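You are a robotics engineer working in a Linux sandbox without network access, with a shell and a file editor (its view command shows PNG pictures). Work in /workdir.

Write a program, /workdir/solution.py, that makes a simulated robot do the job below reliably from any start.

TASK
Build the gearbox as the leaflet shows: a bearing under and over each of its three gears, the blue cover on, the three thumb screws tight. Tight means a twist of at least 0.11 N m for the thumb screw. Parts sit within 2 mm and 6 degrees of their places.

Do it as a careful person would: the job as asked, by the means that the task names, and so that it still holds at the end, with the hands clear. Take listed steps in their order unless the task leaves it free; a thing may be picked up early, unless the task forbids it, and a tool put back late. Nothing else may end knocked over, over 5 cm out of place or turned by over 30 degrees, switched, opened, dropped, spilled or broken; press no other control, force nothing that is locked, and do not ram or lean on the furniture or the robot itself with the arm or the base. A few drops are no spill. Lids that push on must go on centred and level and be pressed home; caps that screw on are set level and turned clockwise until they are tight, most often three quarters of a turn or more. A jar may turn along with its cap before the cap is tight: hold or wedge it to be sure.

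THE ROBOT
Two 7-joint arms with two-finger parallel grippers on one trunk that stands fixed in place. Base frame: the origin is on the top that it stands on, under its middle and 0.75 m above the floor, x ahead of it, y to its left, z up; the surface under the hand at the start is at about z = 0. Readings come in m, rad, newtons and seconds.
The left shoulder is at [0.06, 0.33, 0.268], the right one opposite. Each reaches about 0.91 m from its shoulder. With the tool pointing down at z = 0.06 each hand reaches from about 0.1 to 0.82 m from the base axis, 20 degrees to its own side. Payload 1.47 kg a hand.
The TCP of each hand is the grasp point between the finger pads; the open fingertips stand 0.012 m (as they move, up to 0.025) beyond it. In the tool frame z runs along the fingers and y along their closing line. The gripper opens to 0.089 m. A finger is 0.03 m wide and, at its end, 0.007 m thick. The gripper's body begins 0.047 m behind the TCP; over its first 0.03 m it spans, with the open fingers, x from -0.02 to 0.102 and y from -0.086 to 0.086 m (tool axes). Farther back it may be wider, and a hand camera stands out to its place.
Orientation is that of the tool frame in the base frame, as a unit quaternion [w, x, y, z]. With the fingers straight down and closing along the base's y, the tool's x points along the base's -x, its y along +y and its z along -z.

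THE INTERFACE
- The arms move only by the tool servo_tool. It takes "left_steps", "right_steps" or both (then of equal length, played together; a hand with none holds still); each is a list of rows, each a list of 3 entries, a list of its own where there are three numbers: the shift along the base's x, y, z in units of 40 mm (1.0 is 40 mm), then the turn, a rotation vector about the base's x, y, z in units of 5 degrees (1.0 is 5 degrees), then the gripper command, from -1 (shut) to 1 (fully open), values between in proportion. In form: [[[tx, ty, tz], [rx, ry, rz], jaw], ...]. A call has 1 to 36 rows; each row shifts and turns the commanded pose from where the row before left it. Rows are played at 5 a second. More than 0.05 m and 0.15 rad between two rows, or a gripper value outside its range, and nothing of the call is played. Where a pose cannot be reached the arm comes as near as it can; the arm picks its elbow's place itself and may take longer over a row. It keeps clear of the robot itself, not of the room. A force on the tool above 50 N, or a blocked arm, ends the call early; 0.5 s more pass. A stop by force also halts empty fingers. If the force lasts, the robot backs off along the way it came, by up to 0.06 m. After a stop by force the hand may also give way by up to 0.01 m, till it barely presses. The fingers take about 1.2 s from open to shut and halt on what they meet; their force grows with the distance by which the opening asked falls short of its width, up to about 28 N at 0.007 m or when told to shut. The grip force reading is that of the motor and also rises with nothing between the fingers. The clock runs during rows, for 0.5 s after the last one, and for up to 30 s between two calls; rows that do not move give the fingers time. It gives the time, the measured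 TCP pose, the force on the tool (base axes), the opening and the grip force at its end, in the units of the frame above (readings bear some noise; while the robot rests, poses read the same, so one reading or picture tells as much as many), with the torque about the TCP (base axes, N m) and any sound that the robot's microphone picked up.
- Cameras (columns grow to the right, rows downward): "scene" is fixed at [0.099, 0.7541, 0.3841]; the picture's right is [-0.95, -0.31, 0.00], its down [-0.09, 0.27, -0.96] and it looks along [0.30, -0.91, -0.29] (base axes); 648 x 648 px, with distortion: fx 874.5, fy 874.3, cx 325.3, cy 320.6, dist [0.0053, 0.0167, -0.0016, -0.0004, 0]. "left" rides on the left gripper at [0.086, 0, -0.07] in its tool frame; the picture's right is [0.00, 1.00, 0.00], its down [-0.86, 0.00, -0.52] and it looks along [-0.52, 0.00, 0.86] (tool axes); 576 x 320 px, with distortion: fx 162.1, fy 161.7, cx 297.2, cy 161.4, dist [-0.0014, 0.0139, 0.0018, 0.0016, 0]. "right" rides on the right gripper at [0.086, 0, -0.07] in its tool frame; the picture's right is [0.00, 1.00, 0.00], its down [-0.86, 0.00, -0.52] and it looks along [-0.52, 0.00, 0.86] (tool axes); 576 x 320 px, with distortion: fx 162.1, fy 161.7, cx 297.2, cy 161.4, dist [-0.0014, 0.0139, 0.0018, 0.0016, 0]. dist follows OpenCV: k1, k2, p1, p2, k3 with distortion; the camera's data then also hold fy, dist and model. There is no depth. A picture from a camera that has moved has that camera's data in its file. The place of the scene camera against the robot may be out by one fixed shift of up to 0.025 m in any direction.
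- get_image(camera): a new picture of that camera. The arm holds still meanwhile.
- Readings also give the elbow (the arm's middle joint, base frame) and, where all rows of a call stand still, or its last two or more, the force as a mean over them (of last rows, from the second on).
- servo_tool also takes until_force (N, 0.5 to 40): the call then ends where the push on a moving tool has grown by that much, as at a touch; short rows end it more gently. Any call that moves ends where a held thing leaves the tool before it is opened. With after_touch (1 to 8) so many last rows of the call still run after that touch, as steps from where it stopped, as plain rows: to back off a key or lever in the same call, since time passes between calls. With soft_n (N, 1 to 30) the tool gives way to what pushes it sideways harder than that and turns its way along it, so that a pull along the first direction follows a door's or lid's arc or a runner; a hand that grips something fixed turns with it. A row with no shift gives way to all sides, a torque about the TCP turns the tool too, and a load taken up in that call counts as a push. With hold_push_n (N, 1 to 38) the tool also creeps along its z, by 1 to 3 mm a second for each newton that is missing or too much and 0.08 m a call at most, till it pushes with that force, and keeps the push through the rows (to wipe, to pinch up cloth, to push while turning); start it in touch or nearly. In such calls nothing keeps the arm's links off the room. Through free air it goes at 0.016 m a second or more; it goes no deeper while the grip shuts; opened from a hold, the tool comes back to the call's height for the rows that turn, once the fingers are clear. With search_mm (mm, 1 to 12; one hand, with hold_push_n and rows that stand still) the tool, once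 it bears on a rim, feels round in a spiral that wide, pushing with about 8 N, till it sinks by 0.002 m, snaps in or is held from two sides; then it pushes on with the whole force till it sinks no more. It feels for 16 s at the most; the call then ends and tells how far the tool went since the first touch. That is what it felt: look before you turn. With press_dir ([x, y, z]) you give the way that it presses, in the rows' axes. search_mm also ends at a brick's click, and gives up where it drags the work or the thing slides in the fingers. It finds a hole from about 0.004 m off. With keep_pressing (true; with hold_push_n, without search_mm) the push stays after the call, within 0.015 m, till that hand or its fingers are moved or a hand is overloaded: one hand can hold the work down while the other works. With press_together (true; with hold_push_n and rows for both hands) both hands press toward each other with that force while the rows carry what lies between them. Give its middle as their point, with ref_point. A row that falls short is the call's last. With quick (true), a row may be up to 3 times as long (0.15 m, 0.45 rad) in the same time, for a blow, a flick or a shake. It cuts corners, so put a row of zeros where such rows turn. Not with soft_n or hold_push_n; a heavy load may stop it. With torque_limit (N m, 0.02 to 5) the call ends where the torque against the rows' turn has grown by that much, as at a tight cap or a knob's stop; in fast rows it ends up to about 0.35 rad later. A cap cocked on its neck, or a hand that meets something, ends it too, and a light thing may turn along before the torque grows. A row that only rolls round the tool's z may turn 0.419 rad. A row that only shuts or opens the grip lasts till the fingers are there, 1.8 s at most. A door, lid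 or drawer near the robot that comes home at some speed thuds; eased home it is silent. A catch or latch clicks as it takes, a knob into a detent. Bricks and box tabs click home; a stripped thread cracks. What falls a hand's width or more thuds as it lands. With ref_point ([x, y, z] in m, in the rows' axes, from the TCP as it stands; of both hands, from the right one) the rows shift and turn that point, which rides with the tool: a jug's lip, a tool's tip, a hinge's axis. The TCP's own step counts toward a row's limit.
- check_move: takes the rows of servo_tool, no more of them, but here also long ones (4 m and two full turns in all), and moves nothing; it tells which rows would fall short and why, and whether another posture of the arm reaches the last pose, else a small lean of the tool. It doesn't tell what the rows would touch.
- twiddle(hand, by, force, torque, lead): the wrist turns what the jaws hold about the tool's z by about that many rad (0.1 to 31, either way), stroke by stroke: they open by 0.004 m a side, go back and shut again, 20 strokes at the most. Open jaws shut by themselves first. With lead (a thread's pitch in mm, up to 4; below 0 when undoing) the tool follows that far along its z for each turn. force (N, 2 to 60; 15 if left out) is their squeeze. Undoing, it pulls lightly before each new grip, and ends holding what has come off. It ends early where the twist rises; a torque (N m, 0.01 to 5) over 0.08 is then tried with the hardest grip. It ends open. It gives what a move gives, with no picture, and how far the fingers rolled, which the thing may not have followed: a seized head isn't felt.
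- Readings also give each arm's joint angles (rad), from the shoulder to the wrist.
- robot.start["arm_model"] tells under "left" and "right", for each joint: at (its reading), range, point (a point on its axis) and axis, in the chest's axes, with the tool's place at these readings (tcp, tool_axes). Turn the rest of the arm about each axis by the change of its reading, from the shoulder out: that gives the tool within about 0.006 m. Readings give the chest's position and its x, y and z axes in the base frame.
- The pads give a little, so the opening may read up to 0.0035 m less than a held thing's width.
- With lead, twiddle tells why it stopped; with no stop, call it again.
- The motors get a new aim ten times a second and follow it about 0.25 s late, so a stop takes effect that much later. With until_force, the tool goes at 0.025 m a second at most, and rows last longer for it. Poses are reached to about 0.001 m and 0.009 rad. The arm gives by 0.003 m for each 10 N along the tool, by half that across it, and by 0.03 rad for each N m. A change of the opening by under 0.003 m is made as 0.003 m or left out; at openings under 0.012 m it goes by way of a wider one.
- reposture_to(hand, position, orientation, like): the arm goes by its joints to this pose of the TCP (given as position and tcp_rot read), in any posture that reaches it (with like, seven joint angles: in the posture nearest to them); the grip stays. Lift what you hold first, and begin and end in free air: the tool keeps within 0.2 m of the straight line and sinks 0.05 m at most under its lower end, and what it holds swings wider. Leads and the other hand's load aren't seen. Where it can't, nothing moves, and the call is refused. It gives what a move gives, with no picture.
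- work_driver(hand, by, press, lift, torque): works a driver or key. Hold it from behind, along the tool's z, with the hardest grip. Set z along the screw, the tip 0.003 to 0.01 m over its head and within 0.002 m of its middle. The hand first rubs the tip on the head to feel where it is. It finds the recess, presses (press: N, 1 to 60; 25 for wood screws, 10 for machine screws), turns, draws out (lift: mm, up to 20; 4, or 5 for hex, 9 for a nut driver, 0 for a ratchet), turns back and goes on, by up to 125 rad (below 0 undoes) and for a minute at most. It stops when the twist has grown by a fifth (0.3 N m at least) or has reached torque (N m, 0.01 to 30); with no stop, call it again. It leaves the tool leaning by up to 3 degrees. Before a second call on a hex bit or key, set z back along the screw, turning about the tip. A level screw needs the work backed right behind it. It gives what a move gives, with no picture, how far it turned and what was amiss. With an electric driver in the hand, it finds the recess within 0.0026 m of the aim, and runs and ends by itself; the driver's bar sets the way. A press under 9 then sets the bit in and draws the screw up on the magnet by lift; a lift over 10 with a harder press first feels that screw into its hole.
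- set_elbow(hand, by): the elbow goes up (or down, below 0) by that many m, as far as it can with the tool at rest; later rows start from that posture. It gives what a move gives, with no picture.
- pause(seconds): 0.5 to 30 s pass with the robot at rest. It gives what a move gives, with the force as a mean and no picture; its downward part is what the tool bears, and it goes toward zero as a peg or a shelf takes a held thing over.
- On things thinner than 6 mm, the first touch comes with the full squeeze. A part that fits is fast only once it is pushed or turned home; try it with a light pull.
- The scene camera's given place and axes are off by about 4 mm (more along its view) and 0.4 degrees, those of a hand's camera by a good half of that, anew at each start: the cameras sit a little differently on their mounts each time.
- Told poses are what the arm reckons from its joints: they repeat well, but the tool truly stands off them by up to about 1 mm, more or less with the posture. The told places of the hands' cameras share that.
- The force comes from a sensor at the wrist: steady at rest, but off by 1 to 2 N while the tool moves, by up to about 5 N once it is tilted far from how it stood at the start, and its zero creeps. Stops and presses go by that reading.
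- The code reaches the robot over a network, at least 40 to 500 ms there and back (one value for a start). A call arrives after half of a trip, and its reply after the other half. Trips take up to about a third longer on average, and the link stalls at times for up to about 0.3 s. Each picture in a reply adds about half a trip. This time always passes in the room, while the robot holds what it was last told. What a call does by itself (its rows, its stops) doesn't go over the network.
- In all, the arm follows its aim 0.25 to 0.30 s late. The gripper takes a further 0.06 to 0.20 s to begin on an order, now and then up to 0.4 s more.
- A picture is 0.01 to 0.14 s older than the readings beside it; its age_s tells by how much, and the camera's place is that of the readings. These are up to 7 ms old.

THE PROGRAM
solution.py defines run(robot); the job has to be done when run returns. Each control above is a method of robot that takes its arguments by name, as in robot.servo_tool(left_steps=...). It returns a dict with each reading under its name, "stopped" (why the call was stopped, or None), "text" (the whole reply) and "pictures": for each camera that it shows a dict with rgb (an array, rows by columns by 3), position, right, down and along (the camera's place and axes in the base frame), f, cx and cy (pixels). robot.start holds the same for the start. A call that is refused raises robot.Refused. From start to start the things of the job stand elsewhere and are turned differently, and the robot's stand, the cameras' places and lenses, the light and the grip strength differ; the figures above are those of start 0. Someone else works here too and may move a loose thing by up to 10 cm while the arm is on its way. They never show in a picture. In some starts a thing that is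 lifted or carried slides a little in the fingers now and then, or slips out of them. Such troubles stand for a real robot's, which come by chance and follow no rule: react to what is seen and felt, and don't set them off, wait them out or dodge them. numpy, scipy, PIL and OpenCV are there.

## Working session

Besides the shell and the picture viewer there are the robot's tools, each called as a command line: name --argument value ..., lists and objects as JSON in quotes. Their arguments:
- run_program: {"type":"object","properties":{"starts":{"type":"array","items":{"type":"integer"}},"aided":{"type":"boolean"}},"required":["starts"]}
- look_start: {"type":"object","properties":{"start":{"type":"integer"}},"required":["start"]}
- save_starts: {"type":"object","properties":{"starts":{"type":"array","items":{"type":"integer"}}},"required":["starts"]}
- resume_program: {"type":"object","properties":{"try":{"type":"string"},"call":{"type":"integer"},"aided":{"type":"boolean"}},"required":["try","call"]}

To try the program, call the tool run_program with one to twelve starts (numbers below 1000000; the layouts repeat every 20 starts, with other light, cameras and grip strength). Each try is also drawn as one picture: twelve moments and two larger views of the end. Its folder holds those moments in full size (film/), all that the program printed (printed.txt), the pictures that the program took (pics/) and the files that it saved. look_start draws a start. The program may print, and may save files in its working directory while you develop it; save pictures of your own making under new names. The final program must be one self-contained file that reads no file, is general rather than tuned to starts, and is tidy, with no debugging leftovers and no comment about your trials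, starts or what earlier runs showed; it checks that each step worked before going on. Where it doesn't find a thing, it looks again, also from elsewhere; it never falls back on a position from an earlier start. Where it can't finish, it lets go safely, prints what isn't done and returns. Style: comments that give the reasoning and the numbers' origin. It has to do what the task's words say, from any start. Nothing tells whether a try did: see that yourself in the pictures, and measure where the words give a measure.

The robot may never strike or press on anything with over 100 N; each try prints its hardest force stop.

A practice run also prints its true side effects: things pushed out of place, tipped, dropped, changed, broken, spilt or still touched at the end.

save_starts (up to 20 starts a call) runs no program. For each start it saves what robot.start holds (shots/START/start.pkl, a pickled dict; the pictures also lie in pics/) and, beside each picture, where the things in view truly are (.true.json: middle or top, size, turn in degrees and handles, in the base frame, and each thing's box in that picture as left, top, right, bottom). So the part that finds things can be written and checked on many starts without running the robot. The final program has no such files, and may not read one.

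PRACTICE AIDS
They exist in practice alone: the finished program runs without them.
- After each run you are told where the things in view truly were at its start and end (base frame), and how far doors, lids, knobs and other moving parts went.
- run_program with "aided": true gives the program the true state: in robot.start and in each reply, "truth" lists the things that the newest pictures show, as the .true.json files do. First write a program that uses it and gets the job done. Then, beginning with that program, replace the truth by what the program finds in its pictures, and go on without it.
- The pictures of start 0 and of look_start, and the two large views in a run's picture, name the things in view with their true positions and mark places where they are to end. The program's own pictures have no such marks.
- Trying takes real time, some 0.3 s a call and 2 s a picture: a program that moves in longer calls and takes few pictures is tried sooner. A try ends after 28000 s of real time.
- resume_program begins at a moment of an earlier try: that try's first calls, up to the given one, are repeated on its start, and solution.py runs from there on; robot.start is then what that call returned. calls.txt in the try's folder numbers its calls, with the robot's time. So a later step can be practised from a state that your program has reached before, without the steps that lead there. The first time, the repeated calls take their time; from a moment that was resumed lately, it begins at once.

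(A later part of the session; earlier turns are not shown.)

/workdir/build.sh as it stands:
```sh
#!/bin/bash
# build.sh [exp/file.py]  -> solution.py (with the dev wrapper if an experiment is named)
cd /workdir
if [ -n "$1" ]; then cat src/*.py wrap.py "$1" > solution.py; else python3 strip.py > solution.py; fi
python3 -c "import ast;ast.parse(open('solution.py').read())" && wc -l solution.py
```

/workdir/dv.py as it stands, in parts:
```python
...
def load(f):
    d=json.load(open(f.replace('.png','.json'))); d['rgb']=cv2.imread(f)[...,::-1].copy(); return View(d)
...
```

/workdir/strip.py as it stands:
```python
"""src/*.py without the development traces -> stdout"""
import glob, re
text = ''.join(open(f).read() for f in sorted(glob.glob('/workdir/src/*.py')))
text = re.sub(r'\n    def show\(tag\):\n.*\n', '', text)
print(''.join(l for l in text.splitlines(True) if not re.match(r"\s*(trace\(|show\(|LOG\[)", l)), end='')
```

```bash
cd /workdir; cat src/65_grips.py src/90_job.py
```

```text
# ---------------------------------------------------------------------------------- grips
# Grips, poses and plans are ranked by costs on one scale: changing arms costs 1, a tight fit of
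# the fingers 2, a grip that has failed before 4, and a pose at the edge of an arm's reach 8.

class Grip:
    """A way to hold a part: across `width`, with the point `at` of the part lying `aside` from the
    pads' middle and `depth` above their ends, and the hand pitched and spun against the part.
    An endwise grip closes along the part's axis."""

    def __init__(self, width, at, depth, aside=0.0, pitch=0.0, spin=0.0, endwise=False):
        self.width, self.at, self.endwise, self.cost = width, np.array(at, float), endwise, 3.0 * endwise
        R = turn(Y, pitch) @ HAND_DOWN @ turn(Z, -spin) @ turn(X, 90 * endwise)
        self.held = Pose((aside, 0, fingertip(width) - depth), R) @ Pose(-self.at)

    def tool(self, pose, spin=0.0):
        """The hand's pose on a part at `pose`; at spin 0 it closes along the part's y."""
        return pose @ Pose(R=turn(Z, spin)) @ self.held.inverse()

    def opening(self, gap):
        return max(self.width + 2 * gap, 14.0)  # below 12 mm the gripper opens wide first


# The stretches by which each part can be taken: width between the pads, from, to.  The pads
# close on a gear's pitch circle.
BANDS = {SMALL_BEARING: [(19, 0, 7)], LARGE_BEARING: [(24, 0, 7)], IDLER_GEAR: [(27, 0, 10)],
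         IDLER_SHAFT: [(9.6, 14, 24), (9.6, 7, 17)], DIFF_GEAR: [(14.6, 17, 33), (49, 7, 17)],
         TOP_SHAFT: [(9.6, 17, 29), (6.4, 29, 44), (19, 7, 17)], SCREW: [(16, 26, 36), (4, 3, 14)]}


def by_handle(spin, pitch=0):
    """A grip on the sides or ends of the cover's handle that keeps the fingers 2 mm off the cover."""
    depth, aside = (9.5, 7 * np.sign(pitch)) if pitch else (11.5, 0)
    return Grip(14 if spin % 180 else 17.5, (0, 1.2, 32), depth, aside, pitch, spin)


@functools.lru_cache(None)
def any_grips(shape):
    """Grips at all pitches, out to the pads' corners, that get a firm hold of a stretch.  They
    come in families of one stretch and pitch, the firmest of each first."""
    if shape is COVER:
        return [[by_handle(spin, pitch)] for spin in (90, -90, 0, 180) for pitch in (0, -20, 20, -35, 35)]
    families = []
    for (width, low, high), pitch in itertools.product(BANDS[shape], range(-165, 181, 15)):
        # A pitched hand wants a longer hold, but a bearing that lies flat offers only half its height.
        family, enough = [], 3.4 if pitch % 180 == 0 or shape in BEARINGS else 4.5
        for aside, depth in itertools.product((-12, -10, -7, 0, 7, 10, 12), (1, 2.5, 4, 5.5, 8)):
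            grip = Grip(width, Z * (low + high) / 2, depth, aside, pitch)
            line = grip.held(Z * np.arange(low, high, 0.25)[:, None])
            hold = 0.25 * np.sum((abs(line[:, 0]) < 14.2) & (line[:, 2] < fingertip(width) - 0.8))
            fingers = grip.held.inverse()(hand_points(round(width + 4))[0])
            if hold > enough and not shape.contains(fingers, 0.8).any():
                grip.cost = 3.5 - 0.3 * min(hold, 10) - 0.05 * depth
                family.append(grip)
        families.append(sorted(family, key=lambda grip: grip.cost))
    # Where there is no room beside a part that lies or stands on edge, there may be at its ends.
    for spin in (0, 180):
        families.append([Grip(shape.length, shape.middle, depth, aside, spin=spin, endwise=True)
                         for depth in (5, 2.5, 0)[:2 + shape.reversible] for aside in (0, -10, 10)])
    return families


def level_spin(pose):
    """The spin at which the fingers close along a level line."""
    return bearing_of(pose.R[2, :2]) if angle_between(pose.axis, Z) % 180 > 1 else -bearing_of(pose.R[:, 0])


def approach(tool):
    """Downward, as far as that keeps the pads in their planes."""
    return unit(-Z + tool.R[:, 1] * tool.R[2, 1])


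def hand_room(tool, opening, relief):
    """How well a hand fits among the things about it: 0 (not), 1 (just) or 2 (with ease)."""
    fingers, rest = (tool(points) for points in hand_points(round(opening)))
    if abs(tool.R[2, 1]) > 0.1:  # it does not come straight down
        fingers, rest = (p - approach(tool) * np.reshape((0, 10, 20), (-1, 1, 1)) for p in (fingers, rest))
    if relief.headroom(fingers, 1).min() < 0.9 or relief.headroom(rest, 5).min() < 4:
        return 0
    return 1 + (relief.headroom(fingers, 4).min() > 0.9 and relief.headroom(rest, 12).min() > 10)


OUT_OF_REACH = 50
HAND_HULL = np.concatenate([box(*b, spacing=45) for b in finger_boxes(40) + hand_boxes(40)[4:7]])


def strain(arm, tool):
    """How far a pose is from those that suit the arm: 0 if it is easy, about 8 at its limits."""
    tool = arm.frame.inverse() @ tool
    wrist = tool(-Z * 247) * (1, 1, 0)  # the wrist's bend lies 247 mm behind the TCP
    reach, from_other, _ = np.linalg.norm(wrist - arm.columns, axis=1)
    twist = abs(wrap(lean_and_yaw(tool.R)[1] - bearing_of(wrist - arm.foot) - 180))
    # Depending on how they are turned, the robot holds the wrist up to 175 mm off the other arm's
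    # foot, and the hand up to 80 mm off either foot and 95 mm off the trunk.
    hand = np.linalg.norm(tool(HAND_HULL)[:, None] * (1, 1, 0) - arm.columns, axis=2) - (80, 80, 95)
    room = np.array([from_other - 175, hand.min()])
    return ((max(0, 280 - reach) / 30) ** 2 + (max(0, reach - 560) / 52) ** 2 + (max(0, twist - 110) / 22) ** 2
            + np.sum((np.maximum(20 - room, 0) / 9) ** 2) + OUT_OF_REACH * (room.min() < -28 or not 170 < reach < 710))


# -------------------------------------------------------------------------------- the job

class Step:
    """A part, its place in the lower half, and how to put it there.

    The part is let go `drop` above its place, or at worst `slack` higher; it first meets its seat
    `engaged` higher.  `spins` are the ways round that the hand may stand.
    """

    def __init__(self, what, shape, place, grips, engaged, slack=2.5, drop=0.0, spins=(90, -90), in_pocket=False):
        self.what, self.shape, self.place, self.release = what, shape, Pose(place), Pose(place + Z * drop)
        self.engaged, self.slack, self.spins, self.in_pocket = engaged, slack, spins, in_pocket
        self.families = [[grip] for grip in grips]

    def rests_on(self, other):
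        in_line = np.allclose(self.place.p[:2], other.place.p[:2]) or COVER in (self.shape, other.shape)
        return in_line and ALL_STEPS.index(other) < ALL_STEPS.index(self)


def by_top(width, top, depth, aside=0.0):
    return [Grip(width, Z * top, depth, aside)]


GEARS, UPPER = FLOOR + 7, FLOOR + 17   # bearings are 7 mm high, gears 10 mm
SCREW_LOOSE, SCREW_HOME = 26.0, 21.5   # a screw's tip on the thread's start, and screwed home
PITCH, TIGHT = 0.7, 0.11               # an M4 thread; the twist in N m that the task asks for
# A lying screw is taken by the head with a corner of the pads, and the hand then swings by 90 degrees.
SCREW_GRIPS = [Grip(16, Z * 31, 4, -10 * np.sign(pitch), pitch) for pitch in (-70, -60, -45, -30, 30, 45, 60, 70)]
# The pads need 4 mm of a bearing, so they land on the pocket's rim 1 mm before it is home.
IN_POCKET = dict(engaged=3, slack=1.8, drop=1, in_pocket=True)
STEPS = [
    Step("the top shaft's lower bearing", SMALL_BEARING, (*TOP_SEAT, FLOOR), by_top(19, 7, 4, -6),
         spins=(-90,), **IN_POCKET),  # off the pads' middle, so that their corners clear the wall
    Step("the idler's lower bearing", SMALL_BEARING, (*IDLER_SEAT, FLOOR), by_top(19, 7, 4), **IN_POCKET),
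    Step("the differential's lower bearing", LARGE_BEARING, (*DIFF_SEAT, FLOOR), by_top(24, 7, 4), **IN_POCKET),
    Step("the idler shaft", IDLER_SHAFT, (*IDLER_SEAT, FLOOR), by_top(9.6, 24, 12), 7),
    Step("the differential gear", DIFF_GEAR, (*DIFF_SEAT, FLOOR), by_top(14.6, 33, 13), 7),
    Step("the top shaft", TOP_SHAFT, (*TOP_SEAT, FLOOR), by_top(9.6, 29, 9.5), 7),
    Step("the idler gear", IDLER_GEAR, (*IDLER_SEAT, GEARS), by_top(27, 10, 5.5), 17),
    Step("the idler's upper bearing", SMALL_BEARING, (*IDLER_SEAT, UPPER), by_top(19, 7, 5), 7),
    Step("the top shaft's upper bearing", SMALL_BEARING, (*TOP_SEAT, UPPER), by_top(19, 7, 5), 27),
    Step("the differential's upper bearing", LARGE_BEARING, (*DIFF_SEAT, UPPER), by_top(24, 7, 5), 16),
    Step("the cover", COVER, (0, 0, WALL_RIM), [by_handle(90), by_handle(-90)], 20, slack=1.5, spins=(0,)),
]
# With 9 mm of it in the cover's hole, a screw is guided well enough to drop onto its thread.
SCREW_STEPS = [Step("thumb screw %d" % number, SCREW, (*boss, SCREW_LOOSE), SCREW_GRIPS, 9, slack=4,
                    drop=WALL_RIM + COVER_TOP - 9 - SCREW_LOOSE, spins=range(0, 360, 15))
               for number, boss in enumerate(BOSSES, 1)]
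ALL_STEPS = STEPS + SCREW_STEPS
# Scores between those of a part in its seat and those of the empty seat.
SHOWS = {SMALL_BEARING: 0.56, LARGE_BEARING: 0.56, IDLER_SHAFT: 0.35, IDLER_GEAR: 0.35, DIFF_GEAR: 0.6,
         TOP_SHAFT: 0.45, COVER: 0.5, SCREW: 0.42}


def follow_housing(bench, view, carried=()):
    """The lower half has about 1 mm of play between its pegs, so it is measured anew each time."""
    if any(step.shape is COVER for step in bench.done):
        shape, height, hiding = COVER, WALL_RIM, [thing for thing in bench.built if thing.shape is SCREW]
    else:
        shape, height, hiding = LOWER_HALF, 0, bench.built
    views = without([view], blocks_of([*hiding, *carried]))
    seen = fit(shape, bench.housing.pose.moved(Z * height), views, (0.6, 0.6, 0), (0, 0, 0.6))
    trace("housing", seen.p, bearing_of(seen.R[:, 0]), agreement(shape, seen, views), view.registered)
    if agreement(shape, seen, views) > 0.3:
        bench.housing.pose = seen.moved(-Z * height)


def seatings(bench, step, grip, relief):
    """The hand's poses, with their costs, in which it can bring a part to its seat."""
    for spin in step.spins:
        tool = grip.tool(bench.housing.pose @ step.release, spin)
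        room = hand_room(tool, grip.opening(2.5), relief) if step.shape is SCREW else 2
        if room:
            yield 4 - 2 * room + (angle_between(tool.axis, -Z) / 40) ** 2, tool


def put_in(bench, step, plan):
    """Carries the load to its seat, lowers it onto that and lets go."""
    arm, shape = plan.arm, step.shape
    if not arm.travel(plan.place.moved(Z * (step.engaged + 16)), bench.relief()):
        raise Setback("the hand did not get to the housing")
    view = arm.look()
    if shape is not SCREW:  # too little of a screw shows between the pads
        measure_load(arm, view)
    follow_housing(bench, view, [Thing(shape, arm.pose @ arm.load.pose)])
    seat = bench.housing.pose @ step.release
    if shape is not COVER:  # a round part need only be upright
        held = plan.place @ arm.load.pose
        seat = Pose(seat.p, swing(held.axis, Z) @ held.R)
    goal = seat @ arm.load.pose.inverse()
    if angle_between(goal.axis, plan.place.axis) > 12:
        raise Setback("the %s has turned in the fingers" % shape.name)
    top = seat(shape.skin)[:, 2].max()
    try:
        home = (probe_home if shape is SCREW else feel_home)(arm, goal, step.engaged, step.slack)
    except Setback:  # it has left the pads, and they may have closed on a shaft: that has to stay
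        let_go(arm, top + step.engaged)
        raise
    if not home:
        arm.shift(goal.p + Z * (step.engaged + 10) - arm.pose.p, 3.0)
        raise Setback("%s does not go in" % step.what)
    let_go(arm, top + step.slack)


def pressed_home(bench, step):
    """A bearing that is cocked looks much like one that is home.  The fingertips press on both
    sides of its bore, which levels it, and feel how high it stands."""
    arm, top = bench.busy, bench.housing.pose(step.place(Z * step.shape.length))
    opening = max(NARROW, 2 * step.shape.bore + 3)
    tool = min((Pose(top + Z * fingertip(opening), upright_hand(yaw)) for yaw in (90, -90)),
               key=lambda tool: strain(arm, tool) + abs(arm.polar(tool)[6] - arm.polar(arm.pose)[6]) / 30)
    if not arm.reach(tool.moved(Z * 22), bench.relief(), opening):
        raise Setback("the hand did not get to %s" % step.what)
    if not step.in_pocket:  # the fingers go down on both sides of a shaft
        arm.look()
        arm.settle(tool.moved(Z * 22), 0.5)
    if not arm.feel_down(17, pace=2.5):
        arm.feel_down(8)
    arm.press_down(8)
    gap = arm.pose.p[2] - tool.p[2]
    trace("pressed", gap, arm.reply[arm.side + "_force"])
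    arm.shift(Z * 25)
    return abs(gap) < 1.2


def seen_in_place(bench, step):
    """Whether pictures show the part in its seat, within the task's limits and a little for the measuring."""
    place, views = bench.housing.pose @ step.place, []
    for count, height in ((2, 95.0), (3, 80.0)):
        views += behind(bench.close_views(place(step.shape.middle), count, height), bench.things())
        seen = fit(step.shape, place, views, 0.5, 1)
        off = np.linalg.norm(seen(step.shape.middle) - place(step.shape.middle))
        trace("seated", step.shape.name, seen(step.shape.middle) - place(step.shape.middle), agreement(step.shape, seen, views))
        if off < 2.5 and angle_between(seen.axis, Z) < 8 and agreement(step.shape, seen, views) > SHOWS[step.shape]:
            return True
    return False


def check_open_seats(bench):
    """A part that has gone astray may have fallen right in."""
    for step in ALL_STEPS:
        middle = bench.housing.pose(step.place(step.shape.middle))
        there = [thing for thing in bench.loose
                 if thing.shape is step.shape and np.linalg.norm(thing.middle - middle) < 8]
        ready = step not in bench.done and all(other in bench.done for other in ALL_STEPS if step.rests_on(other))
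        if ready and (there or step.shape in bench.missing()):
            bench.loose = [thing for thing in bench.loose if thing not in there]
            if seen_in_place(bench, step) and (step.shape not in BEARINGS or pressed_home(bench, step)):
                bench.done.append(step)
            else:
                bench.loose += there


def check_built_parts(bench):
    """Takes back the uppermost steps if their parts have been knocked out of place; gives whether all is well."""
    count = len(bench.done)
    for step in reversed(ALL_STEPS):
        uppermost = step in bench.done and not any(other.rests_on(step) for other in bench.done)
        if uppermost and not seen_in_place(bench, step):
            print("Out of place again:", step.what)
            bench.done.remove(step)
            bench.lost_at = bench.housing.pose(step.place.p)
    return len(bench.done) == count


def recover(bench, step):
    """Finds out how things stand after a mishap.  Stray parts come first, since they may hide built ones."""
    if bench.busy.load:
        lay_aside(bench, bench.busy)
    check_open_seats(bench)
    if step not in bench.done:
        bench.look_for(step.shape)
    bench.upset = not check_built_parts(bench)


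def advance(bench, step):
    """Brings a step's part one move nearer to its place."""
    thing = bench.find(step.shape)
    trace("found", step.what, thing.middle, thing.pose.axis, thing.score)
    if step.shape in UPENDING and thing.tilt > 35:
        stand_up(bench, thing)
        return
    relief = bench.relief(thing)
    placings = functools.lru_cache(None)(lambda grip: list(seatings(bench, step, grip, relief)))
    plan = plan_or_prepare(bench, thing, step.families, placings)
    if plan:
        take(bench, thing, plan)
        put_in(bench, step, plan)
        # The touch tells that a part went all the way in; pictures tell that it has stayed there.
        if step.in_pocket and not pressed_home(bench, step) or not seen_in_place(bench, step):
            raise Setback("%s has not stayed in its place" % step.what)
        bench.done.append(step)


def assemble(bench):
    """Always works on the leaflet's first step that is not done."""
    tries = dict.fromkeys(ALL_STEPS, 0)
    while len(bench.done) < len(ALL_STEPS):
        step = next(step for step in ALL_STEPS if step not in bench.done)
        tries[step] += 1
        if tries[step] > 25:
            raise Stuck("%s could not be put in" % step.what)
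        try:
            (recover if bench.upset else advance)(bench, step)
        except (Setback, bench.robot.Refused) as setback:
            print("Trying again:", setback)
            trace("SETBACK", setback, bench.busy.pose.p)
            bench.upset, bench.lost_at = True, bench.busy.pose.p


# The pads reach 6 mm down a head that is home, and over the whole of one that is still loose.
HEAD_GRIP = Grip(16, Z * (SCREW_HOME + SCREW.length), 6)


def on_head(bench, arm, step):
    """The hand's pose on a screw, with the wrist in the middle of its range."""
    axis = bench.housing.pose(step.place.p * (1, 1, 0))
    return Pose(HEAD_GRIP.tool(Pose(axis)).p, upright_hand(arm.azimuth(axis) + 200))


def go_over_head(bench, arm, step, opening):
    if not arm.reach(on_head(bench, arm, step).moved(Z * 18), bench.relief(), opening):
        raise Setback("the hand did not get to %s" % step.what)
    follow_housing(bench, arm.look())
    arm.settle(on_head(bench, arm, step).moved(Z * 13), 0.4)


def straddle(bench, arm, step):
    go_over_head(bench, arm, step, HEAD_GRIP.opening(4.5))
    if arm.feel_down(13, pace=1.5):
        raise Setback("the fingers met something beside %s" % step.what)
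    arm.settle(on_head(bench, arm, step), 0.4)


def try_twist(arm):
    """Turns the head clockwise with the hardest grip, and gives the twist that it held.

    The pads slip at little more than the twist asked for, and get their best hold as they ride
    over a corner of the knurl, every 22 degrees.  The highest reading may be noise, so the
    second highest counts.
    """
    zero, twists = arm.twist, [0.0]
    arm.set_opening(0)
    for count in range(1, 31):
        arm.play([Pose(arm.pose.p, turn(Z, -3) @ arm.pose.R)])
        twists = sorted(twists + [arm.twist - zero])
        if twists[-2] > TIGHT + 0.035 or (count > 2 and twists[-1] < 0.035):
            break
    trace("twist", zero, count, np.array(twists[-6:]), arm.opening, arm.reply[arm.side + "_grip_force"], arm.reply[arm.side + "_force"])
    arm.set_opening(HEAD_GRIP.opening(4.5))
    return twists[-2]


def head_gap(bench, arm, step):
    """By how much a screw stands higher than home, felt with the shut fingertips."""
    go_over_head(bench, arm, step, HEAD_GRIP.opening(4.5))
    arm.set_opening(0)
    arm.feel_down(12, 2.5)
    gap = arm.pose.p[2] - fingertip(0) - HEAD_GRIP.at[2]
    trace("gap", gap, arm.reply[arm.side + "_force"])
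    arm.shift(Z * 12)
    return gap


def tighten(bench, step):
    """Runs a screw down; gives whether it then holds the twist and sits on the cover."""
    arm = bench.use(min(bench.arms, key=lambda arm: strain(arm, on_head(bench, arm, step)) + (arm is not bench.busy)))
    # The 6.4 turns down to the cover take more than one call of twiddle.  A good margin over the
    # noise of the reading is tried for first, but a weak gripper may not hold that much.
    for margin in [0.025] * 6 + [0.005] * 4:
        try:
            straddle(bench, arm, step)
            if try_twist(arm) < TIGHT + margin:
                arm.read(arm.robot.twiddle(hand=arm.side, by=31.0, torque=TIGHT, lead=PITCH))
            elif head_gap(bench, arm, step) < 1.5:
                return True
            else:  # it has jammed on the way down: back off by a turn
                straddle(bench, arm, step)
                arm.read(arm.robot.twiddle(hand=arm.side, by=-6.3, force=28, lead=-PITCH))
        except (Setback, bench.robot.Refused) as setback:
            print("Trying again:", setback)
            trace("SETBACK", setback, bench.busy.pose.p)
    return False


def square_up(bench):
    """Tightening turns the gearbox as far as its pegs let it, about 3 degrees, which takes the
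    outer screws 3 mm round.  The pads turn it back as they close on the flats of the cover's handle."""
    arm, step = bench.busy, STEPS[-1]
    grip = min(sum(step.families, []), key=lambda grip: strain(arm, grip.tool(step.place)))
    tool = grip.tool(step.place)
    for _ in range(3):
        if not arm.reach(tool.moved(Z * 25), bench.relief(), grip.opening(5)):
            return
        follow_housing(bench, arm.look())
        if abs(bearing_of(bench.housing.pose.R[:, 0])) < 1:
            return
        aside = Y * bench.housing.pose.p[1]
        arm.settle(tool.moved(aside + Z * 16), 0.4)
        if not arm.feel_down(13, pace=1.5):
            arm.settle(tool.moved(aside + Z * 3), 0.3)
            arm.set_opening(0)
            arm.settle(tool.moved(Z * 3), 0.3)
            arm.set_opening(grip.opening(5))
        arm.shift(Z * 22)


def clear_hands(bench):
    """Puts down whatever is still held, and takes the hand away from the board."""
    arm = bench.busy
    try:
        if arm.load:
            lay_aside(bench, arm)
    except (Setback, Stuck):
        if arm.load:
            arm.feel_down(arm.pose.p[2], 2.5, 3.0)
    arm.load = None
    arm.set_opening(max(arm.opening + 5, NARROW))
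    arm.go_aloft(arm.parking(), bench.relief())


def run(robot):
    bench, tight = Bench(robot), []
    try:
        bench.prepare()
        assemble(bench)
        for step in SCREW_STEPS:
            if tighten(bench, step):
                tight.append(step)
        square_up(bench)
    except (Stuck, robot.Refused) as trouble:
        print("Giving up:", trouble)
    if tight == SCREW_STEPS:
        print("The gearbox is built, and its three screws are tight.")
    else:
        print("Not in place:", ", ".join(step.what for step in ALL_STEPS if step not in bench.done) or "nothing")
        print("Not tight:", ", ".join(step.what for step in SCREW_STEPS if step not in tight))
    clear_hands(bench)
```

```bash
cd /workdir; grep -n "SEAT\|BOSSES" src/20_shapes.py | head; sed -n 1,60p src/40_room.py | head -5; ls runs/038_start1/film runs/038_start1/pics | tail -30; cat shots/1/pics/*scene.true.json | python3 -c "
import json,sys
d=json.load(sys.stdin)
for t in (d if isinstance(d,list) else d.get('things',d)):
    print(t)
" | cut -c1-260 | head -40
```

```text
8:DIFF_SEAT, IDLER_SEAT, TOP_SEAT = (0, 28), (0, -11), (0, -35)
9:BOSSES = [(0, 66), (-33, -30), (33, -30)]
129:    return np.r_[half * (31 - inset) + (*DIFF_SEAT, z), -half * (25 - inset) + (*TOP_SEAT, z)]
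156:    + [ring(*b, r, z) for b in BOSSES for r, z in ((6.25, WALL_RIM), (2.5, WALL_RIM - 0.8))],
160:    + [np.r_[ring(*b, 6.25, MAT), ring(*b, 6.25, WALL_RIM)] for b in BOSSES],
170:    [wall(0, COVER_TOP), ring(*DIFF_SEAT, 7.8, COVER_TOP), ring(*TOP_SEAT, 5.2, COVER_TOP),
171:     box(*HANDLE)[[1, 3, 7, 5]]] + [ring(*b, 6.4, COVER_TOP) for b in BOSSES],
173:    + [np.r_[ring(*b, 6.4, 0), ring(*b, 6.4, COVER_TOP)] for b in BOSSES],


# ------------------------------------------------------------------------------- the room

class Thing:
843_left.json
843_left.png
846_left.json
846_left.png
856_left.json
856_left.png
859_left.json
859_left.png
862_left.json
862_left.png
897_left.json
897_left.png
904_left.json
904_left.png
912_left.json
912_left.png
915_left.json
915_left.png
918_left.json
918_left.png
925_left.json
925_left.png
936_left.json
936_left.png
949_left.json
949_left.png
952_left.json
952_left.png
955_left.json
955_left.png
{'name': 'large bearing', 'centre': [0.265, 0.205, 0.028], 'size': [0.024, 0.024, 0.007], 'yaw': -90.0, 'tilt': 0, 'foot_top_z': [0.024, 0.031], 'box': [439, 440, 463, 461]}
{'name': 'large bearing', 'centre': [0.265, 0.265, 0.028], 'size': [0.024, 0.024, 0.007], 'yaw': -90.0, 'tilt': 0, 'foot_top_z': [0.024, 0.031], 'box': [403, 472, 428, 495]}
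{'name': 'small bearing', 'centre': [0.265, -0.05, 0.028], 'size': [0.019, 0.019, 0.007], 'yaw': -90.0, 'tilt': 0, 'foot_top_z': [0.024, 0.031], 'box': [569, 325, 579, 336]}
{'name': 'small bearing', 'centre': [0.265, -0.1, 0.028], 'size': [0.019, 0.019, 0.007], 'yaw': -90.0, 'tilt': 0, 'foot_top_z': [0.024, 0.031]}
{'name': 'small bearing', 'centre': [0.325, -0.05, 0.028], 'size': [0.019, 0.019, 0.007], 'yaw': -90.0, 'tilt': 0, 'foot_top_z': [0.024, 0.031], 'box': [528, 304, 544, 318]}
{'name': 'small bearing', 'centre': [0.325, -0.1, 0.028], 'size': [0.019, 0.019, 0.007], 'yaw': -90.0, 'tilt': 0, 'foot_top_z': [0.024, 0.031], 'box': [549, 286, 565, 299]}
{'name': 'differential gear', 'centre': [0.268, 0.328, 0.033], 'size': [0.049, 0.049, 0.033], 'yaw': -26.0, 'tilt': 0, 'foot_top_z': [0.016, 0.049], 'box': [346, 495, 399, 545]}
{'name': 'idler shaft', 'centre': [0.217, 0.066, 0.028], 'size': [0.01, 0.01, 0.024], 'yaw': -162.0, 'tilt': 0, 'foot_top_z': [0.016, 0.04]}
{'name': 'idler gear', 'centre': [0.218, 0.19, 0.021], 'size': [0.027, 0.027, 0.01], 'yaw': -121.0, 'tilt': 0, 'foot_top_z': [0.016, 0.026], 'box': [481, 456, 511, 484]}
{'name': 'top shaft', 'centre': [0.351, 0.358, 0.022], 'size': [0.019, 0.019, 0.044], 'yaw': -177.0, 'tilt': 0, 'foot_top_z': [0.0, 0.044], 'box': [279, 478, 301, 512]}
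{'name': 'gearbox cover', 'centre': [0.422, -0.089, 0.032], 'size': [0.132, 0.079, 0.032], 'yaw': -90.0, 'tilt': 0, 'foot_top_z': [0.016, 0.048], 'box': [456, 237, 531, 295]}
{'name': 'thumb screw', 'centre': [0.132, 0.257, 0.008], 'size': [0.016, 0.016, 0.036], 'yaw': 55.0, 'tilt': 90, 'foot_top_z': [-0.003, 0.019], 'box': [514, 547, 526, 565]}
{'name': 'thumb screw', 'centre': [0.452, 0.273, 0.024], 'size': [0.016, 0.016, 0.036], 'yaw': 69.0, 'tilt': 90, 'foot_top_z': [0.016, 0.032], 'box': [265, 385, 296, 408]}
{'name': 'thumb screw', 'centre': [0.457, 0.195, 0.024], 'size': [0.016, 0.016, 0.036], 'yaw': -135.0, 'tilt': 90, 'foot_top_z': [0.016, 0.032], 'box': [307, 356, 339, 371]}
{'name': 'lower gearbox half', 'centre': [0.35, 0.081, 0.023], 'size': [0.132, 0.079, 0.013], 'yaw': -90.0, 'tilt': 0, 'foot_top_z': [0.016, 0.029], 'box': [418, 322, 503, 391]}
{'name': 'gearbox parts board', 'centre': [0.35, 0.075, 0.015], 'size': [0.52, 0.28, 0.03], 'yaw': -90.0, 'tilt': 0, 'foot_top_z': [0.0, 0.03], 'box': [216, 223, 610, 574]}
```

```bash
cd /workdir; sed -n 1,20p src/20_shapes.py; sed -n 120,195p src/20_shapes.py
```

```text
# --------------------------------------------------------------- the kit and the gripper
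# All sizes are those of the kit itself, measured against the mat's grid.

MAT = 16.0                               # height of the board's top
BOARD_HALF = np.array([140.0, 260.0])
DIFF_SEAT, IDLER_SEAT, TOP_SEAT = (0, 28), (0, -11), (0, -35)
BOSSES = [(0, 66), (-33, -30), (33, -30)]
FLOOR, POCKET_RIM, WALL_RIM = 19.0, 23.0, 29.0
SMALL_POSTS = [(-25, -125), (-85, -125), (-25, -175), (-85, -175)]
LARGE_POSTS = [(-85, 130), (-85, 190)]
POST_TOP = 24.0                          # where a bearing rests on its post
SLEEVES, SLEEVE_TOP = [(-95, -55), (-95, 0), (-95, 55)], 30.0


def resting_tilts(steps):
    """On level ground a round part rests on a side of its profile's hull that lies under its centre of mass."""
    radius, low, high = steps.T
    centre = np.average((low + high) / 2, weights=radius ** 2 * (high - low))
def ring(x, y, radius, z):
    """A polygon whose sides touch the circle, so that their middles lie on it."""
    count = max(10, int(radius * 2.5))
    return on_circle(np.arange(count) * 360 / count) * radius / np.cos(np.pi / count) + (x, y, z)


def wall(inset, z):
    """The housing's outline: two halves of sixteen-sided figures round the outer gears."""
    half = on_circle(np.linspace(0, 180, 9))
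    return np.r_[half * (31 - inset) + (*DIFF_SEAT, z), -half * (25 - inset) + (*TOP_SEAT, z)]


def box(x0, x1, y0, y1, z0, z1, spacing=np.inf):
    """Points on a box's faces; without a spacing, its corners."""
    ticks = [np.linspace(a, b, 2 + int(abs(b - a) / spacing)) for a, b in ((x0, x1), (y0, y1), (z0, z1))]
    points = np.array(list(itertools.product(*ticks)))
    return points[np.any((points == (x0, y0, z0)) | (points == (x1, y1, z1)), 1)]


def on_faces(radii, low, high):
    return [(radius, height, facing) for radius in radii for height, facing in ((low, -1), (high, 1))]


SMALL_BEARING = Turned("small bearing", [(9.5, 0, 7)], 5, on_faces((6.6, 8), 0, 7))
LARGE_BEARING = Turned("large bearing", [(12, 0, 7)], 7.5, on_faces((9.1, 10.4), 0, 7))
BEARINGS = SMALL_BEARING, LARGE_BEARING
IDLER_SHAFT = Turned("idler shaft", [(4.7, 0, 23.7)], polished=True)
IDLER_GEAR = Turned("idler gear", [(14.4, 0, 10)], 4.9, on_faces((12.6,), 0, 10))
DIFF_GEAR = Turned("differential gear", [(7.2, 0, 7), (25.5, 7, 17), (7.2, 17, 32.7)])
TOP_SHAFT = Turned("top shaft", [(4.7, 0, 7), (10.5, 7, 17), (4.7, 17, 29), (3.2, 29, 43.6)],
                   rings=on_faces((8.5,), 7, 17), polished=True)
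SCREW = Turned("thumb screw", [(2, 0, 26), (8, 26, 36)], polished=True)

LOWER_HALF = Casing(
    "lower half",
    [wall(0, WALL_RIM), wall(2.5, WALL_RIM)]
    + [ring(*b, r, z) for b in BOSSES for r, z in ((6.25, WALL_RIM), (2.5, WALL_RIM - 0.8))],
    [np.r_[wall(0, MAT), wall(0, POCKET_RIM)]]
    + [np.concatenate([wall(inset, z)[[i - 1, i]] for inset in (0, 2.5) for z in (MAT, WALL_RIM)])
       for i in range(18)]
    + [np.r_[ring(*b, 6.25, MAT), ring(*b, 6.25, WALL_RIM)] for b in BOSSES],
    (0, 6, WALL_RIM))

PLANK = box(-BOARD_HALF[0], BOARD_HALF[0], -BOARD_HALF[1], BOARD_HALF[1], 0, MAT)
BOARD = Casing("board", [PLANK[[0, 2, 6, 4]], PLANK[[1, 3, 7, 5]]], [PLANK], (0, 0, MAT))

COVER_TOP = 17.5
HANDLE = (-7, 7, -7.5, 10, COVER_TOP, 32)
COVER = Casing(
    "cover",
    [wall(0, COVER_TOP), ring(*DIFF_SEAT, 7.8, COVER_TOP), ring(*TOP_SEAT, 5.2, COVER_TOP),
     box(*HANDLE)[[1, 3, 7, 5]]] + [ring(*b, 6.4, COVER_TOP) for b in BOSSES],
    [np.r_[wall(0, 0), wall(0, COVER_TOP)], box(*HANDLE)]
    + [np.r_[ring(*b, 6.4, 0), ring(*b, 6.4, COVER_TOP)] for b in BOSSES],
    (0, 6, COVER_TOP))


def fingertip(opening):
    """How far the fingertips stand beyond the TCP: they swing on 55 mm links, from 12 to 25 mm."""
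    return np.sqrt(55 ** 2 - (opening / 2 - 9) ** 2) - 30.04


def finger_boxes(opening):
    """Each finger's pad and the rib on its back, in the tool frame."""
    tip, half = fingertip(opening), opening / 2
    return [(-width, width, side * half, side * (half + thick), tip - 38, tip - short)
            for side in (-1, 1) for width, thick, short in ((15, 7, 0), (6, 13, 8))]


def hand_boxes(opening):
    """The fingers' links, the gripper's body, the camera and the wrist, in the tool frame."""
    tip, half = fingertip(opening), opening / 2
    links = [(-15, 15, side * inner, side * (half + reach), -60, tip - short)
             for side in (-1, 1) for inner, reach, short in ((half, 20, 32), (10, 41, 56))]
    return links + [(-22, 22, -45, 45, -77, -47), (-38, 38, -52, 52, -160, -70),
                    (38, 104, -22, 22, -110, -57), (-60, 60, -60, 60, -300, -160)]
```

```bash
cd /workdir; ./build.sh; awk 'length>120' solution.py; python3 -c "import solution; print('ok')"; grep -n -i "trace\|debug\|start [0-9]\|earlier run\|trial" solution.py; diff /tmp/final_035.py solution.py
```

```text
2215 solution.py
ok
1190:    # What is missing from the whole bench has to be somewhere, so there the faintest trace counts.
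1245a1246,1251
> def by_handle(spin, pitch=0):
>     """A grip on the sides or ends of the cover's handle that keeps the fingers 2 mm off the cover."""
>     depth, aside = (9.5, 7 * np.sign(pitch)) if pitch else (11.5, 0)
>     return Grip(14 if spin % 180 else 17.5, (0, 1.2, 32), depth, aside, pitch, spin)
> 
> 
1251c1257
<         return [[Grip(14, (0, 1.2, 32), 11.5, spin=spin)] for spin in (90, -90)]
---
>         return [[by_handle(spin, pitch)] for spin in (90, -90, 0, 180) for pitch in (0, -20, 20, -35, 35)]
1254c1260,1261
<         family = []
---
>         # A pitched hand wants a longer hold, but a bearing that lies flat offers only half its height.
>         family, enough = [], 3.4 if pitch % 180 == 0 or shape in BEARINGS else 4.5
1258c1265
<             bearing = 0.25 * np.sum((abs(line[:, 0]) < 14.2) & (line[:, 2] < fingertip(width) - 0.8))
---
>             hold = 0.25 * np.sum((abs(line[:, 0]) < 14.2) & (line[:, 2] < fingertip(width) - 0.8))
1260,1261c1267,1268
<             if bearing > (3.4 if pitch % 180 == 0 else 4.5) and not shape.contains(fingers, 0.8).any():
<                 grip.cost = 3.5 - 0.3 * min(bearing, 10) - 0.05 * depth
---
>             if hold > enough and not shape.contains(fingers, 0.8).any():
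>                 grip.cost = 3.5 - 0.3 * min(hold, 10) - 0.05 * depth
1632c1639
<         normal = pose.R[:, 2 * grip.endwise]
---
>         normal = pose.R[:, abs(pose.R[1]).argmax()]
1709c1716
<     endwise = abs(held.axis[1]) > 0.7
---
>     endwise, carried = abs(held.axis[1]) > 0.7, held(thing.shape.skin)
1715c1722
<         middle, skin = held(thing.shape.middle) @ R.T, held(thing.shape.skin) @ R.T
---
>         middle, skin = held(thing.shape.middle) @ R.T, carried @ R.T
1721c1728
<                 if hand_room(place, opening, relief):
---
>                 if hand_room(place, opening, relief) and relief.headroom(place(carried), TRAVEL_GAP) > -0.5:
1921c1928
<     Step("the cover", COVER, (0, 0, WALL_RIM), sum(any_grips(COVER), []), 20, slack=1.5, spins=(0,)),
---
>     Step("the cover", COVER, (0, 0, WALL_RIM), [by_handle(90), by_handle(-90)], 20, slack=1.5, spins=(0,)),
```

run_program --starts '[314,400,401,402,403,404,405]' --aided false

```text
start 314: the program ran to its end; ended at 2308 s after 1485 calls; force stops 0; side effects: none; picture: runs/039_start314/film.png
truly, at the start (base frame, m): large bearing middle [0.215, 0.105, 0.028], turned -90.0 degrees; large bearing middle [0.215, 0.165, 0.028], turned -90.0 degrees; small bearing middle [0.215, -0.15, 0.028], turned -90.0 degrees; small bearing middle [0.215, -0.2, 0.028], turned -90.0 degrees; small bearing middle [0.275, -0.15, 0.028], turned -90.0 degrees; small bearing middle [0.275, -0.2, 0.028], turned -90.0 degrees; differential gear middle [0.319, 0.254, 0.019], turned 104.0 degrees; idler shaft middle [0.312, -0.145, 0.028], turned 38.0 degrees; idler gear middle [0.133, 0.096, 0.005], turned 168.0 degrees; top shaft middle [0.141, 0.043, 0.022], turned -67.0 degrees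; gearbox cover middle [0.32, -0.301, 0.027], turned 6.0 degrees; thumb screw middle [0.143, -0.122, 0.008], turned -61.0 degrees; thumb screw middle [0.238, 0.255, 0.018], turned 108.0 degrees; thumb screw middle [0.433, 0.047, 0.024], turned -34.0 degrees; gearbox leaflet middle [0.559, 0.001, 0.133], turned -90.0 degrees; lower gearbox half middle [0.3, -0.019, 0.023], turned -90.0 degrees
truly, at the end (base frame, m): differential gear middle [0.3, 0.004, 0.036], turned 60.0 degrees; top shaft middle [0.3, -0.06, 0.042], turned -172.0 degrees; gearbox cover middle [0.3, -0.019, 0.045], turned -90.0 degrees; thumb screw middle [0.267, -0.055, 0.04], turned 113.0 degrees; thumb screw middle [0.333, -0.055, 0.04], turned -119.0 degrees; thumb screw middle [0.3, 0.041, 0.04], turned 31.0 degrees; gear grease tub middle [0.56, -0.57, 0.015], turned -85.0 degrees; copper grease tub middle [0.545, -0.635, 0.015], turned -100.0 degrees; thin shock oil bottle middle [0.645, -0.515, 0.051], turned -115.0 degrees; medium shock oil bottle middle [0.636, -0.567, 0.051], turned -90.0 degrees
Trying again: the idler gear has moved
Trying again: the large bearing slipped out of the fingers
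The gearbox is built, and its three screws are tight.

start 400: the program ran to its end; ended at 1729 s after 1083 calls; force stops 0; side effects: none; picture: runs/039_start400/film.png
truly, at the start (base frame, m): large bearing middle [0.265, 0.055, 0.028], turned -90.0 degrees; large bearing middle [0.265, 0.115, 0.028], turned -90.0 degrees; small bearing middle [0.265, -0.2, 0.028], turned -90.0 degrees; small bearing middle [0.265, -0.25, 0.028], turned -90.0 degrees; small bearing middle [0.325, -0.2, 0.028], turned -90.0 degrees; small bearing middle [0.325, -0.25, 0.028], turned -90.0 degrees; differential gear middle [0.188, -0.126, 0.018], turned 156.0 degrees; idler shaft middle [0.446, 0.173, 0.028], turned 145.0 degrees; idler gear middle [0.176, 0.089, 0.005], turned -77.0 degrees; top shaft middle [0.258, 0.207, 0.022], turned -151.0 degrees; gearbox cover middle [0.423, -0.217, 0.032], turned -5.0 degrees; thumb screw middle [0.302, 0.134, 0.024], turned -113.0 degrees; thumb screw middle [0.461, 0.137, 0.024], turned -77.0 degrees; thumb screw middle [0.465, 0.049, 0.024], turned 23.0 degrees; gearbox leaflet middle [0.617, -0.064, 0.133], turned -90.0 degrees; lower gearbox half middle [0.35, -0.069, 0.023], turned -90.0 degrees
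truly, at the end (base frame, m): large bearing middle [0.35, -0.048, 0.04], turned -75.0 degrees; small bearing middle [0.35, -0.111, 0.039], turned -78.0 degrees; small bearing middle [0.35, -0.111, 0.022], turned -77.0 degrees; small bearing middle [0.35, -0.086, 0.04], turned -61.0 degrees; differential gear middle [0.35, -0.047, 0.036], turned -172.0 degrees; idler shaft middle [0.35, -0.087, 0.031], turned 114.0 degrees; idler gear middle [0.35, -0.087, 0.031], turned -123.0 degrees; top shaft middle [0.35, -0.111, 0.042], turned 177.0 degrees; gearbox cover middle [0.35, -0.07, 0.045], turned -90.0 degrees; thumb screw middle [0.317, -0.105, 0.04], turned 155.0 degrees; thumb screw middle [0.383, -0.106, 0.04], turned -43.0 degrees; thumb screw middle [0.351, -0.01, 0.04], turned 115.0 degrees; gear grease tub middle [0.61, -0.62, 0.015], turned -85.0 degrees
The gearbox is built, and its three screws are tight.

start 401: the program ran to its end; ended at 1703 s after 1020 calls; force stops 0; side effects: none; picture: runs/039_start401/film.png
truly, at the start (base frame, m): large bearing middle [0.265, 0.205, 0.028], turned -90.0 degrees; large bearing middle [0.265, 0.265, 0.028], turned -90.0 degrees; small bearing middle [0.265, -0.05, 0.028], turned -90.0 degrees; small bearing middle [0.265, -0.1, 0.028], turned -90.0 degrees; small bearing middle [0.325, -0.05, 0.028], turned -90.0 degrees; small bearing middle [0.325, -0.1, 0.028], turned -90.0 degrees; differential gear middle [0.268, 0.328, 0.033], turned -26.0 degrees; idler shaft middle [0.217, 0.066, 0.028], turned -162.0 degrees; idler gear middle [0.218, 0.19, 0.021], turned -121.0 degrees; top shaft middle [0.351, 0.358, 0.022], turned -177.0 degrees; gearbox cover middle [0.422, -0.089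, 0.032], turned -90.0 degrees; thumb screw middle [0.132, 0.257, 0.008], turned 55.0 degrees; thumb screw middle [0.452, 0.273, 0.024], turned 69.0 degrees; thumb screw middle [0.457, 0.195, 0.024], turned -135.0 degrees; lower gearbox half middle [0.35, 0.081, 0.023], turned -90.0 degrees; gearbox parts board middle [0.35, 0.075, 0.015], turned -90.0 degrees
truly, at the end (base frame, m): differential gear middle [0.351, 0.103, 0.036], turned -42.0 degrees; top shaft middle [0.35, 0.04, 0.042], turned 137.0 degrees; gearbox cover middle [0.35, 0.081, 0.045], turned -91.0 degrees; thumb screw middle [0.383, 0.044, 0.04], turned -21.0 degrees; thumb screw middle [0.317, 0.045, 0.04], turned 21.0 degrees; thumb screw middle [0.351, 0.141, 0.04], turned -149.0 degrees; gear grease tub middle [0.61, -0.47, 0.015], turned -85.0 degrees; copper grease tub middle [0.595, -0.535, 0.015], turned -100.0 degrees
The gearbox is built, and its three screws are tight.

start 402: the program ran to its end; ended at 2304 s after 1227 calls; force stops 0; side effects: none; picture: runs/039_start402/film.png
truly, at the start (base frame, m): large bearing middle [0.265, 0.055, 0.028], turned -90.0 degrees; large bearing middle [0.265, 0.115, 0.028], turned -90.0 degrees; small bearing middle [0.265, -0.2, 0.028], turned -90.0 degrees; small bearing middle [0.265, -0.25, 0.028], turned -90.0 degrees; small bearing middle [0.325, -0.2, 0.028], turned -90.0 degrees; small bearing middle [0.325, -0.25, 0.028], turned -90.0 degrees; differential gear middle [0.368, 0.216, 0.017], turned -138.0 degrees; idler shaft middle [0.421, -0.142, 0.028], turned 6.0 degrees; idler gear middle [0.309, 0.085, 0.021], turned 113.0 degrees; top shaft middle [0.266, 0.183, 0.038], turned -118.0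 degrees; gearbox cover middle [0.42, -0.29, 0.032], turned 57.0 degrees; thumb screw middle [0.276, -0.106, 0.024], turned -151.0 degrees; thumb screw middle [0.283, -0.164, 0.024], turned 154.0 degrees; thumb screw middle [0.221, -0.135, 0.024], turned 125.0 degrees; lower gearbox half middle [0.35, -0.069, 0.023], turned -90.0 degrees; gearbox parts board middle [0.35, -0.075, 0.015], turned -90.0 degrees
truly, at the end (base frame, m): differential gear middle [0.35, -0.047, 0.036], turned -168.0 degrees; top shaft middle [0.35, -0.11, 0.042], turned -134.0 degrees; gearbox cover middle [0.35, -0.069, 0.045], turned -90.0 degrees; thumb screw middle [0.35, -0.01, 0.04], turned 24.0 degrees; thumb screw middle [0.317, -0.105, 0.04], turned 142.0 degrees; thumb screw middle [0.383, -0.106, 0.04], turned 45.0 degrees; gear grease tub middle [0.61, -0.62, 0.015], turned -85.0 degrees
Trying again: the thumb screw slipped out of the fingers
The gearbox is built, and its three screws are tight.

start 403: the program ran to its end; ended at 1838 s after 1114 calls; force stops 0; side effects: none; picture: runs/039_start403/film.png
truly, at the start (base frame, m): large bearing middle [0.265, 0.055, 0.028], turned -90.0 degrees; large bearing middle [0.265, 0.115, 0.028], turned -90.0 degrees; small bearing middle [0.265, -0.2, 0.028], turned -90.0 degrees; small bearing middle [0.265, -0.25, 0.028], turned -90.0 degrees; small bearing middle [0.325, -0.2, 0.028], turned -90.0 degrees; small bearing middle [0.325, -0.25, 0.028], turned -90.0 degrees; differential gear middle [0.188, -0.044, 0.018], turned 29.0 degrees; idler shaft middle [0.211, 0.031, 0.028], turned -154.0 degrees; idler gear middle [0.35, 0.158, 0.021], turned 148.0 degrees; top shaft middle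 [0.369, 0.219, 0.022], turned 21.0 degrees; gearbox cover middle [0.422, -0.239, 0.032], turned -90.0 degrees; thumb screw middle [0.231, 0.116, 0.024], turned -18.0 degrees; thumb screw middle [0.397, 0.093, 0.024], turned 25.0 degrees; thumb screw middle [0.246, 0.154, 0.024], turned -148.0 degrees; lower gearbox half middle [0.35, -0.069, 0.023], turned -90.0 degrees; gearbox leaflet middle [0.625, -0.112, 0.133], turned -89.0 degrees
truly, at the end (base frame, m): differential gear middle [0.35, -0.046, 0.036], turned 56.0 degrees; top shaft middle [0.35, -0.11, 0.042], turned -9.0 degrees; gearbox cover middle [0.35, -0.068, 0.045], turned -90.0 degrees; thumb screw middle [0.317, -0.104, 0.04], turned 129.0 degrees; thumb screw middle [0.35, -0.008, 0.04], turned 104.0 degrees; thumb screw middle [0.383, -0.105, 0.04], turned 22.0 degrees; gear grease tub middle [0.61, -0.62, 0.015], turned -85.0 degrees
The gearbox is built, and its three screws are tight.

start 404: the program ran to its end; ended at 2098 s after 1080 calls; force stops 0; side effects: none; picture: runs/039_start404/film.png
truly, at the start (base frame, m): large bearing middle [0.265, 0.055, 0.028], turned -90.0 degrees; large bearing middle [0.265, 0.115, 0.028], turned -90.0 degrees; small bearing middle [0.265, -0.2, 0.028], turned -90.0 degrees; small bearing middle [0.265, -0.25, 0.028], turned -90.0 degrees; small bearing middle [0.325, -0.2, 0.028], turned -90.0 degrees; small bearing middle [0.325, -0.25, 0.028], turned -90.0 degrees; differential gear middle [0.331, 0.078, 0.033], turned 50.0 degrees; idler shaft middle [0.422, -0.097, 0.028], turned 132.0 degrees; idler gear middle [0.35, 0.157, 0.021], turned 119.0 degrees; top shaft middle [0.472, 0.203, 0.022], turned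 -18.0 degrees; gearbox cover middle [0.414, -0.325, 0.032], turned -64.0 degrees; thumb screw middle [0.187, -0.06, 0.008], turned -135.0 degrees; thumb screw middle [0.164, 0.062, 0.008], turned 76.0 degrees; thumb screw middle [0.197, -0.116, 0.014], turned -169.0 degrees; lower gearbox half middle [0.35, -0.069, 0.023], turned -90.0 degrees; gearbox leaflet middle [0.626, -0.048, 0.133], turned -90.0 degrees
truly, at the end (base frame, m): large bearing middle [0.35, -0.048, 0.04], turned -89.0 degrees; small bearing middle [0.35, -0.111, 0.039], turned -78.0 degrees; small bearing middle [0.35, -0.111, 0.022], turned -76.0 degrees; small bearing middle [0.35, -0.087, 0.04], turned -59.0 degrees; differential gear middle [0.35, -0.048, 0.036], turned 54.0 degrees; idler shaft middle [0.35, -0.087, 0.031], turned 131.0 degrees; idler gear middle [0.35, -0.087, 0.031], turned 134.0 degrees; top shaft middle [0.35, -0.111, 0.042], turned -64.0 degrees; gearbox cover middle [0.35, -0.07, 0.045], turned -90.0 degrees; thumb screw middle [0.317, -0.106, 0.04], turned 149.0 degrees; thumb screw middle [0.383, -0.106, 0.04], turned 44.0 degrees; thumb screw middle [0.35, -0.01, 0.04], turned -13.0 degrees; gear grease tub middle [0.61, -0.62, 0.015], turned -85.0 degrees
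The gearbox is built, and its three screws are tight.

start 405: the program ran to its end; ended at 1963 s after 1109 calls; force stops 0; side effects: none; picture: runs/039_start405/film.png
truly, at the start (base frame, m): large bearing middle [0.265, 0.205, 0.028], turned -90.0 degrees; large bearing middle [0.265, 0.265, 0.028], turned -90.0 degrees; small bearing middle [0.265, -0.05, 0.028], turned -90.0 degrees; small bearing middle [0.265, -0.1, 0.028], turned -90.0 degrees; small bearing middle [0.325, -0.05, 0.028], turned -90.0 degrees; small bearing middle [0.325, -0.1, 0.028], turned -90.0 degrees; differential gear middle [0.295, 0.356, 0.019], turned 123.0 degrees; idler shaft middle [0.226, 0.095, 0.028], turned 37.0 degrees; idler gear middle [0.373, 0.276, 0.021], turned -64.0 degrees; top shaft middle [0.378, 0.186, 0.038], turned 99.0 degrees; gearbox cover middle [0.394, -0.163, 0.032], turned -90.0 degrees; thumb screw middle [0.192, 0.248, 0.008], turned 1.0 degrees; thumb screw middle [0.23, 0.16, 0.024], turned 175.0 degrees; thumb screw middle [0.424, 0.266, 0.024], turned 143.0 degrees; gearbox leaflet middle [0.622, 0.031, 0.133], turned -88.0 degrees; lower gearbox half middle [0.35, 0.081, 0.023], turned -90.0 degrees
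truly, at the end (base frame, m): differential gear middle [0.35, 0.103, 0.036], turned 91.0 degrees; top shaft middle [0.35, 0.039, 0.042], turned 84.0 degrees; gearbox cover middle [0.35, 0.081, 0.045], turned -90.0 degrees; thumb screw middle [0.383, 0.045, 0.04], turned 100.0 degrees; thumb screw middle [0.35, 0.141, 0.04], turned 180.0 degrees; thumb screw middle [0.317, 0.045, 0.04], turned 179.0 degrees; gear grease tub middle [0.61, -0.47, 0.015], turned -85.0 degrees; copper grease tub middle [0.595, -0.535, 0.015], turned -100.0 degrees
The gearbox is built, and its three screws are tight.
```

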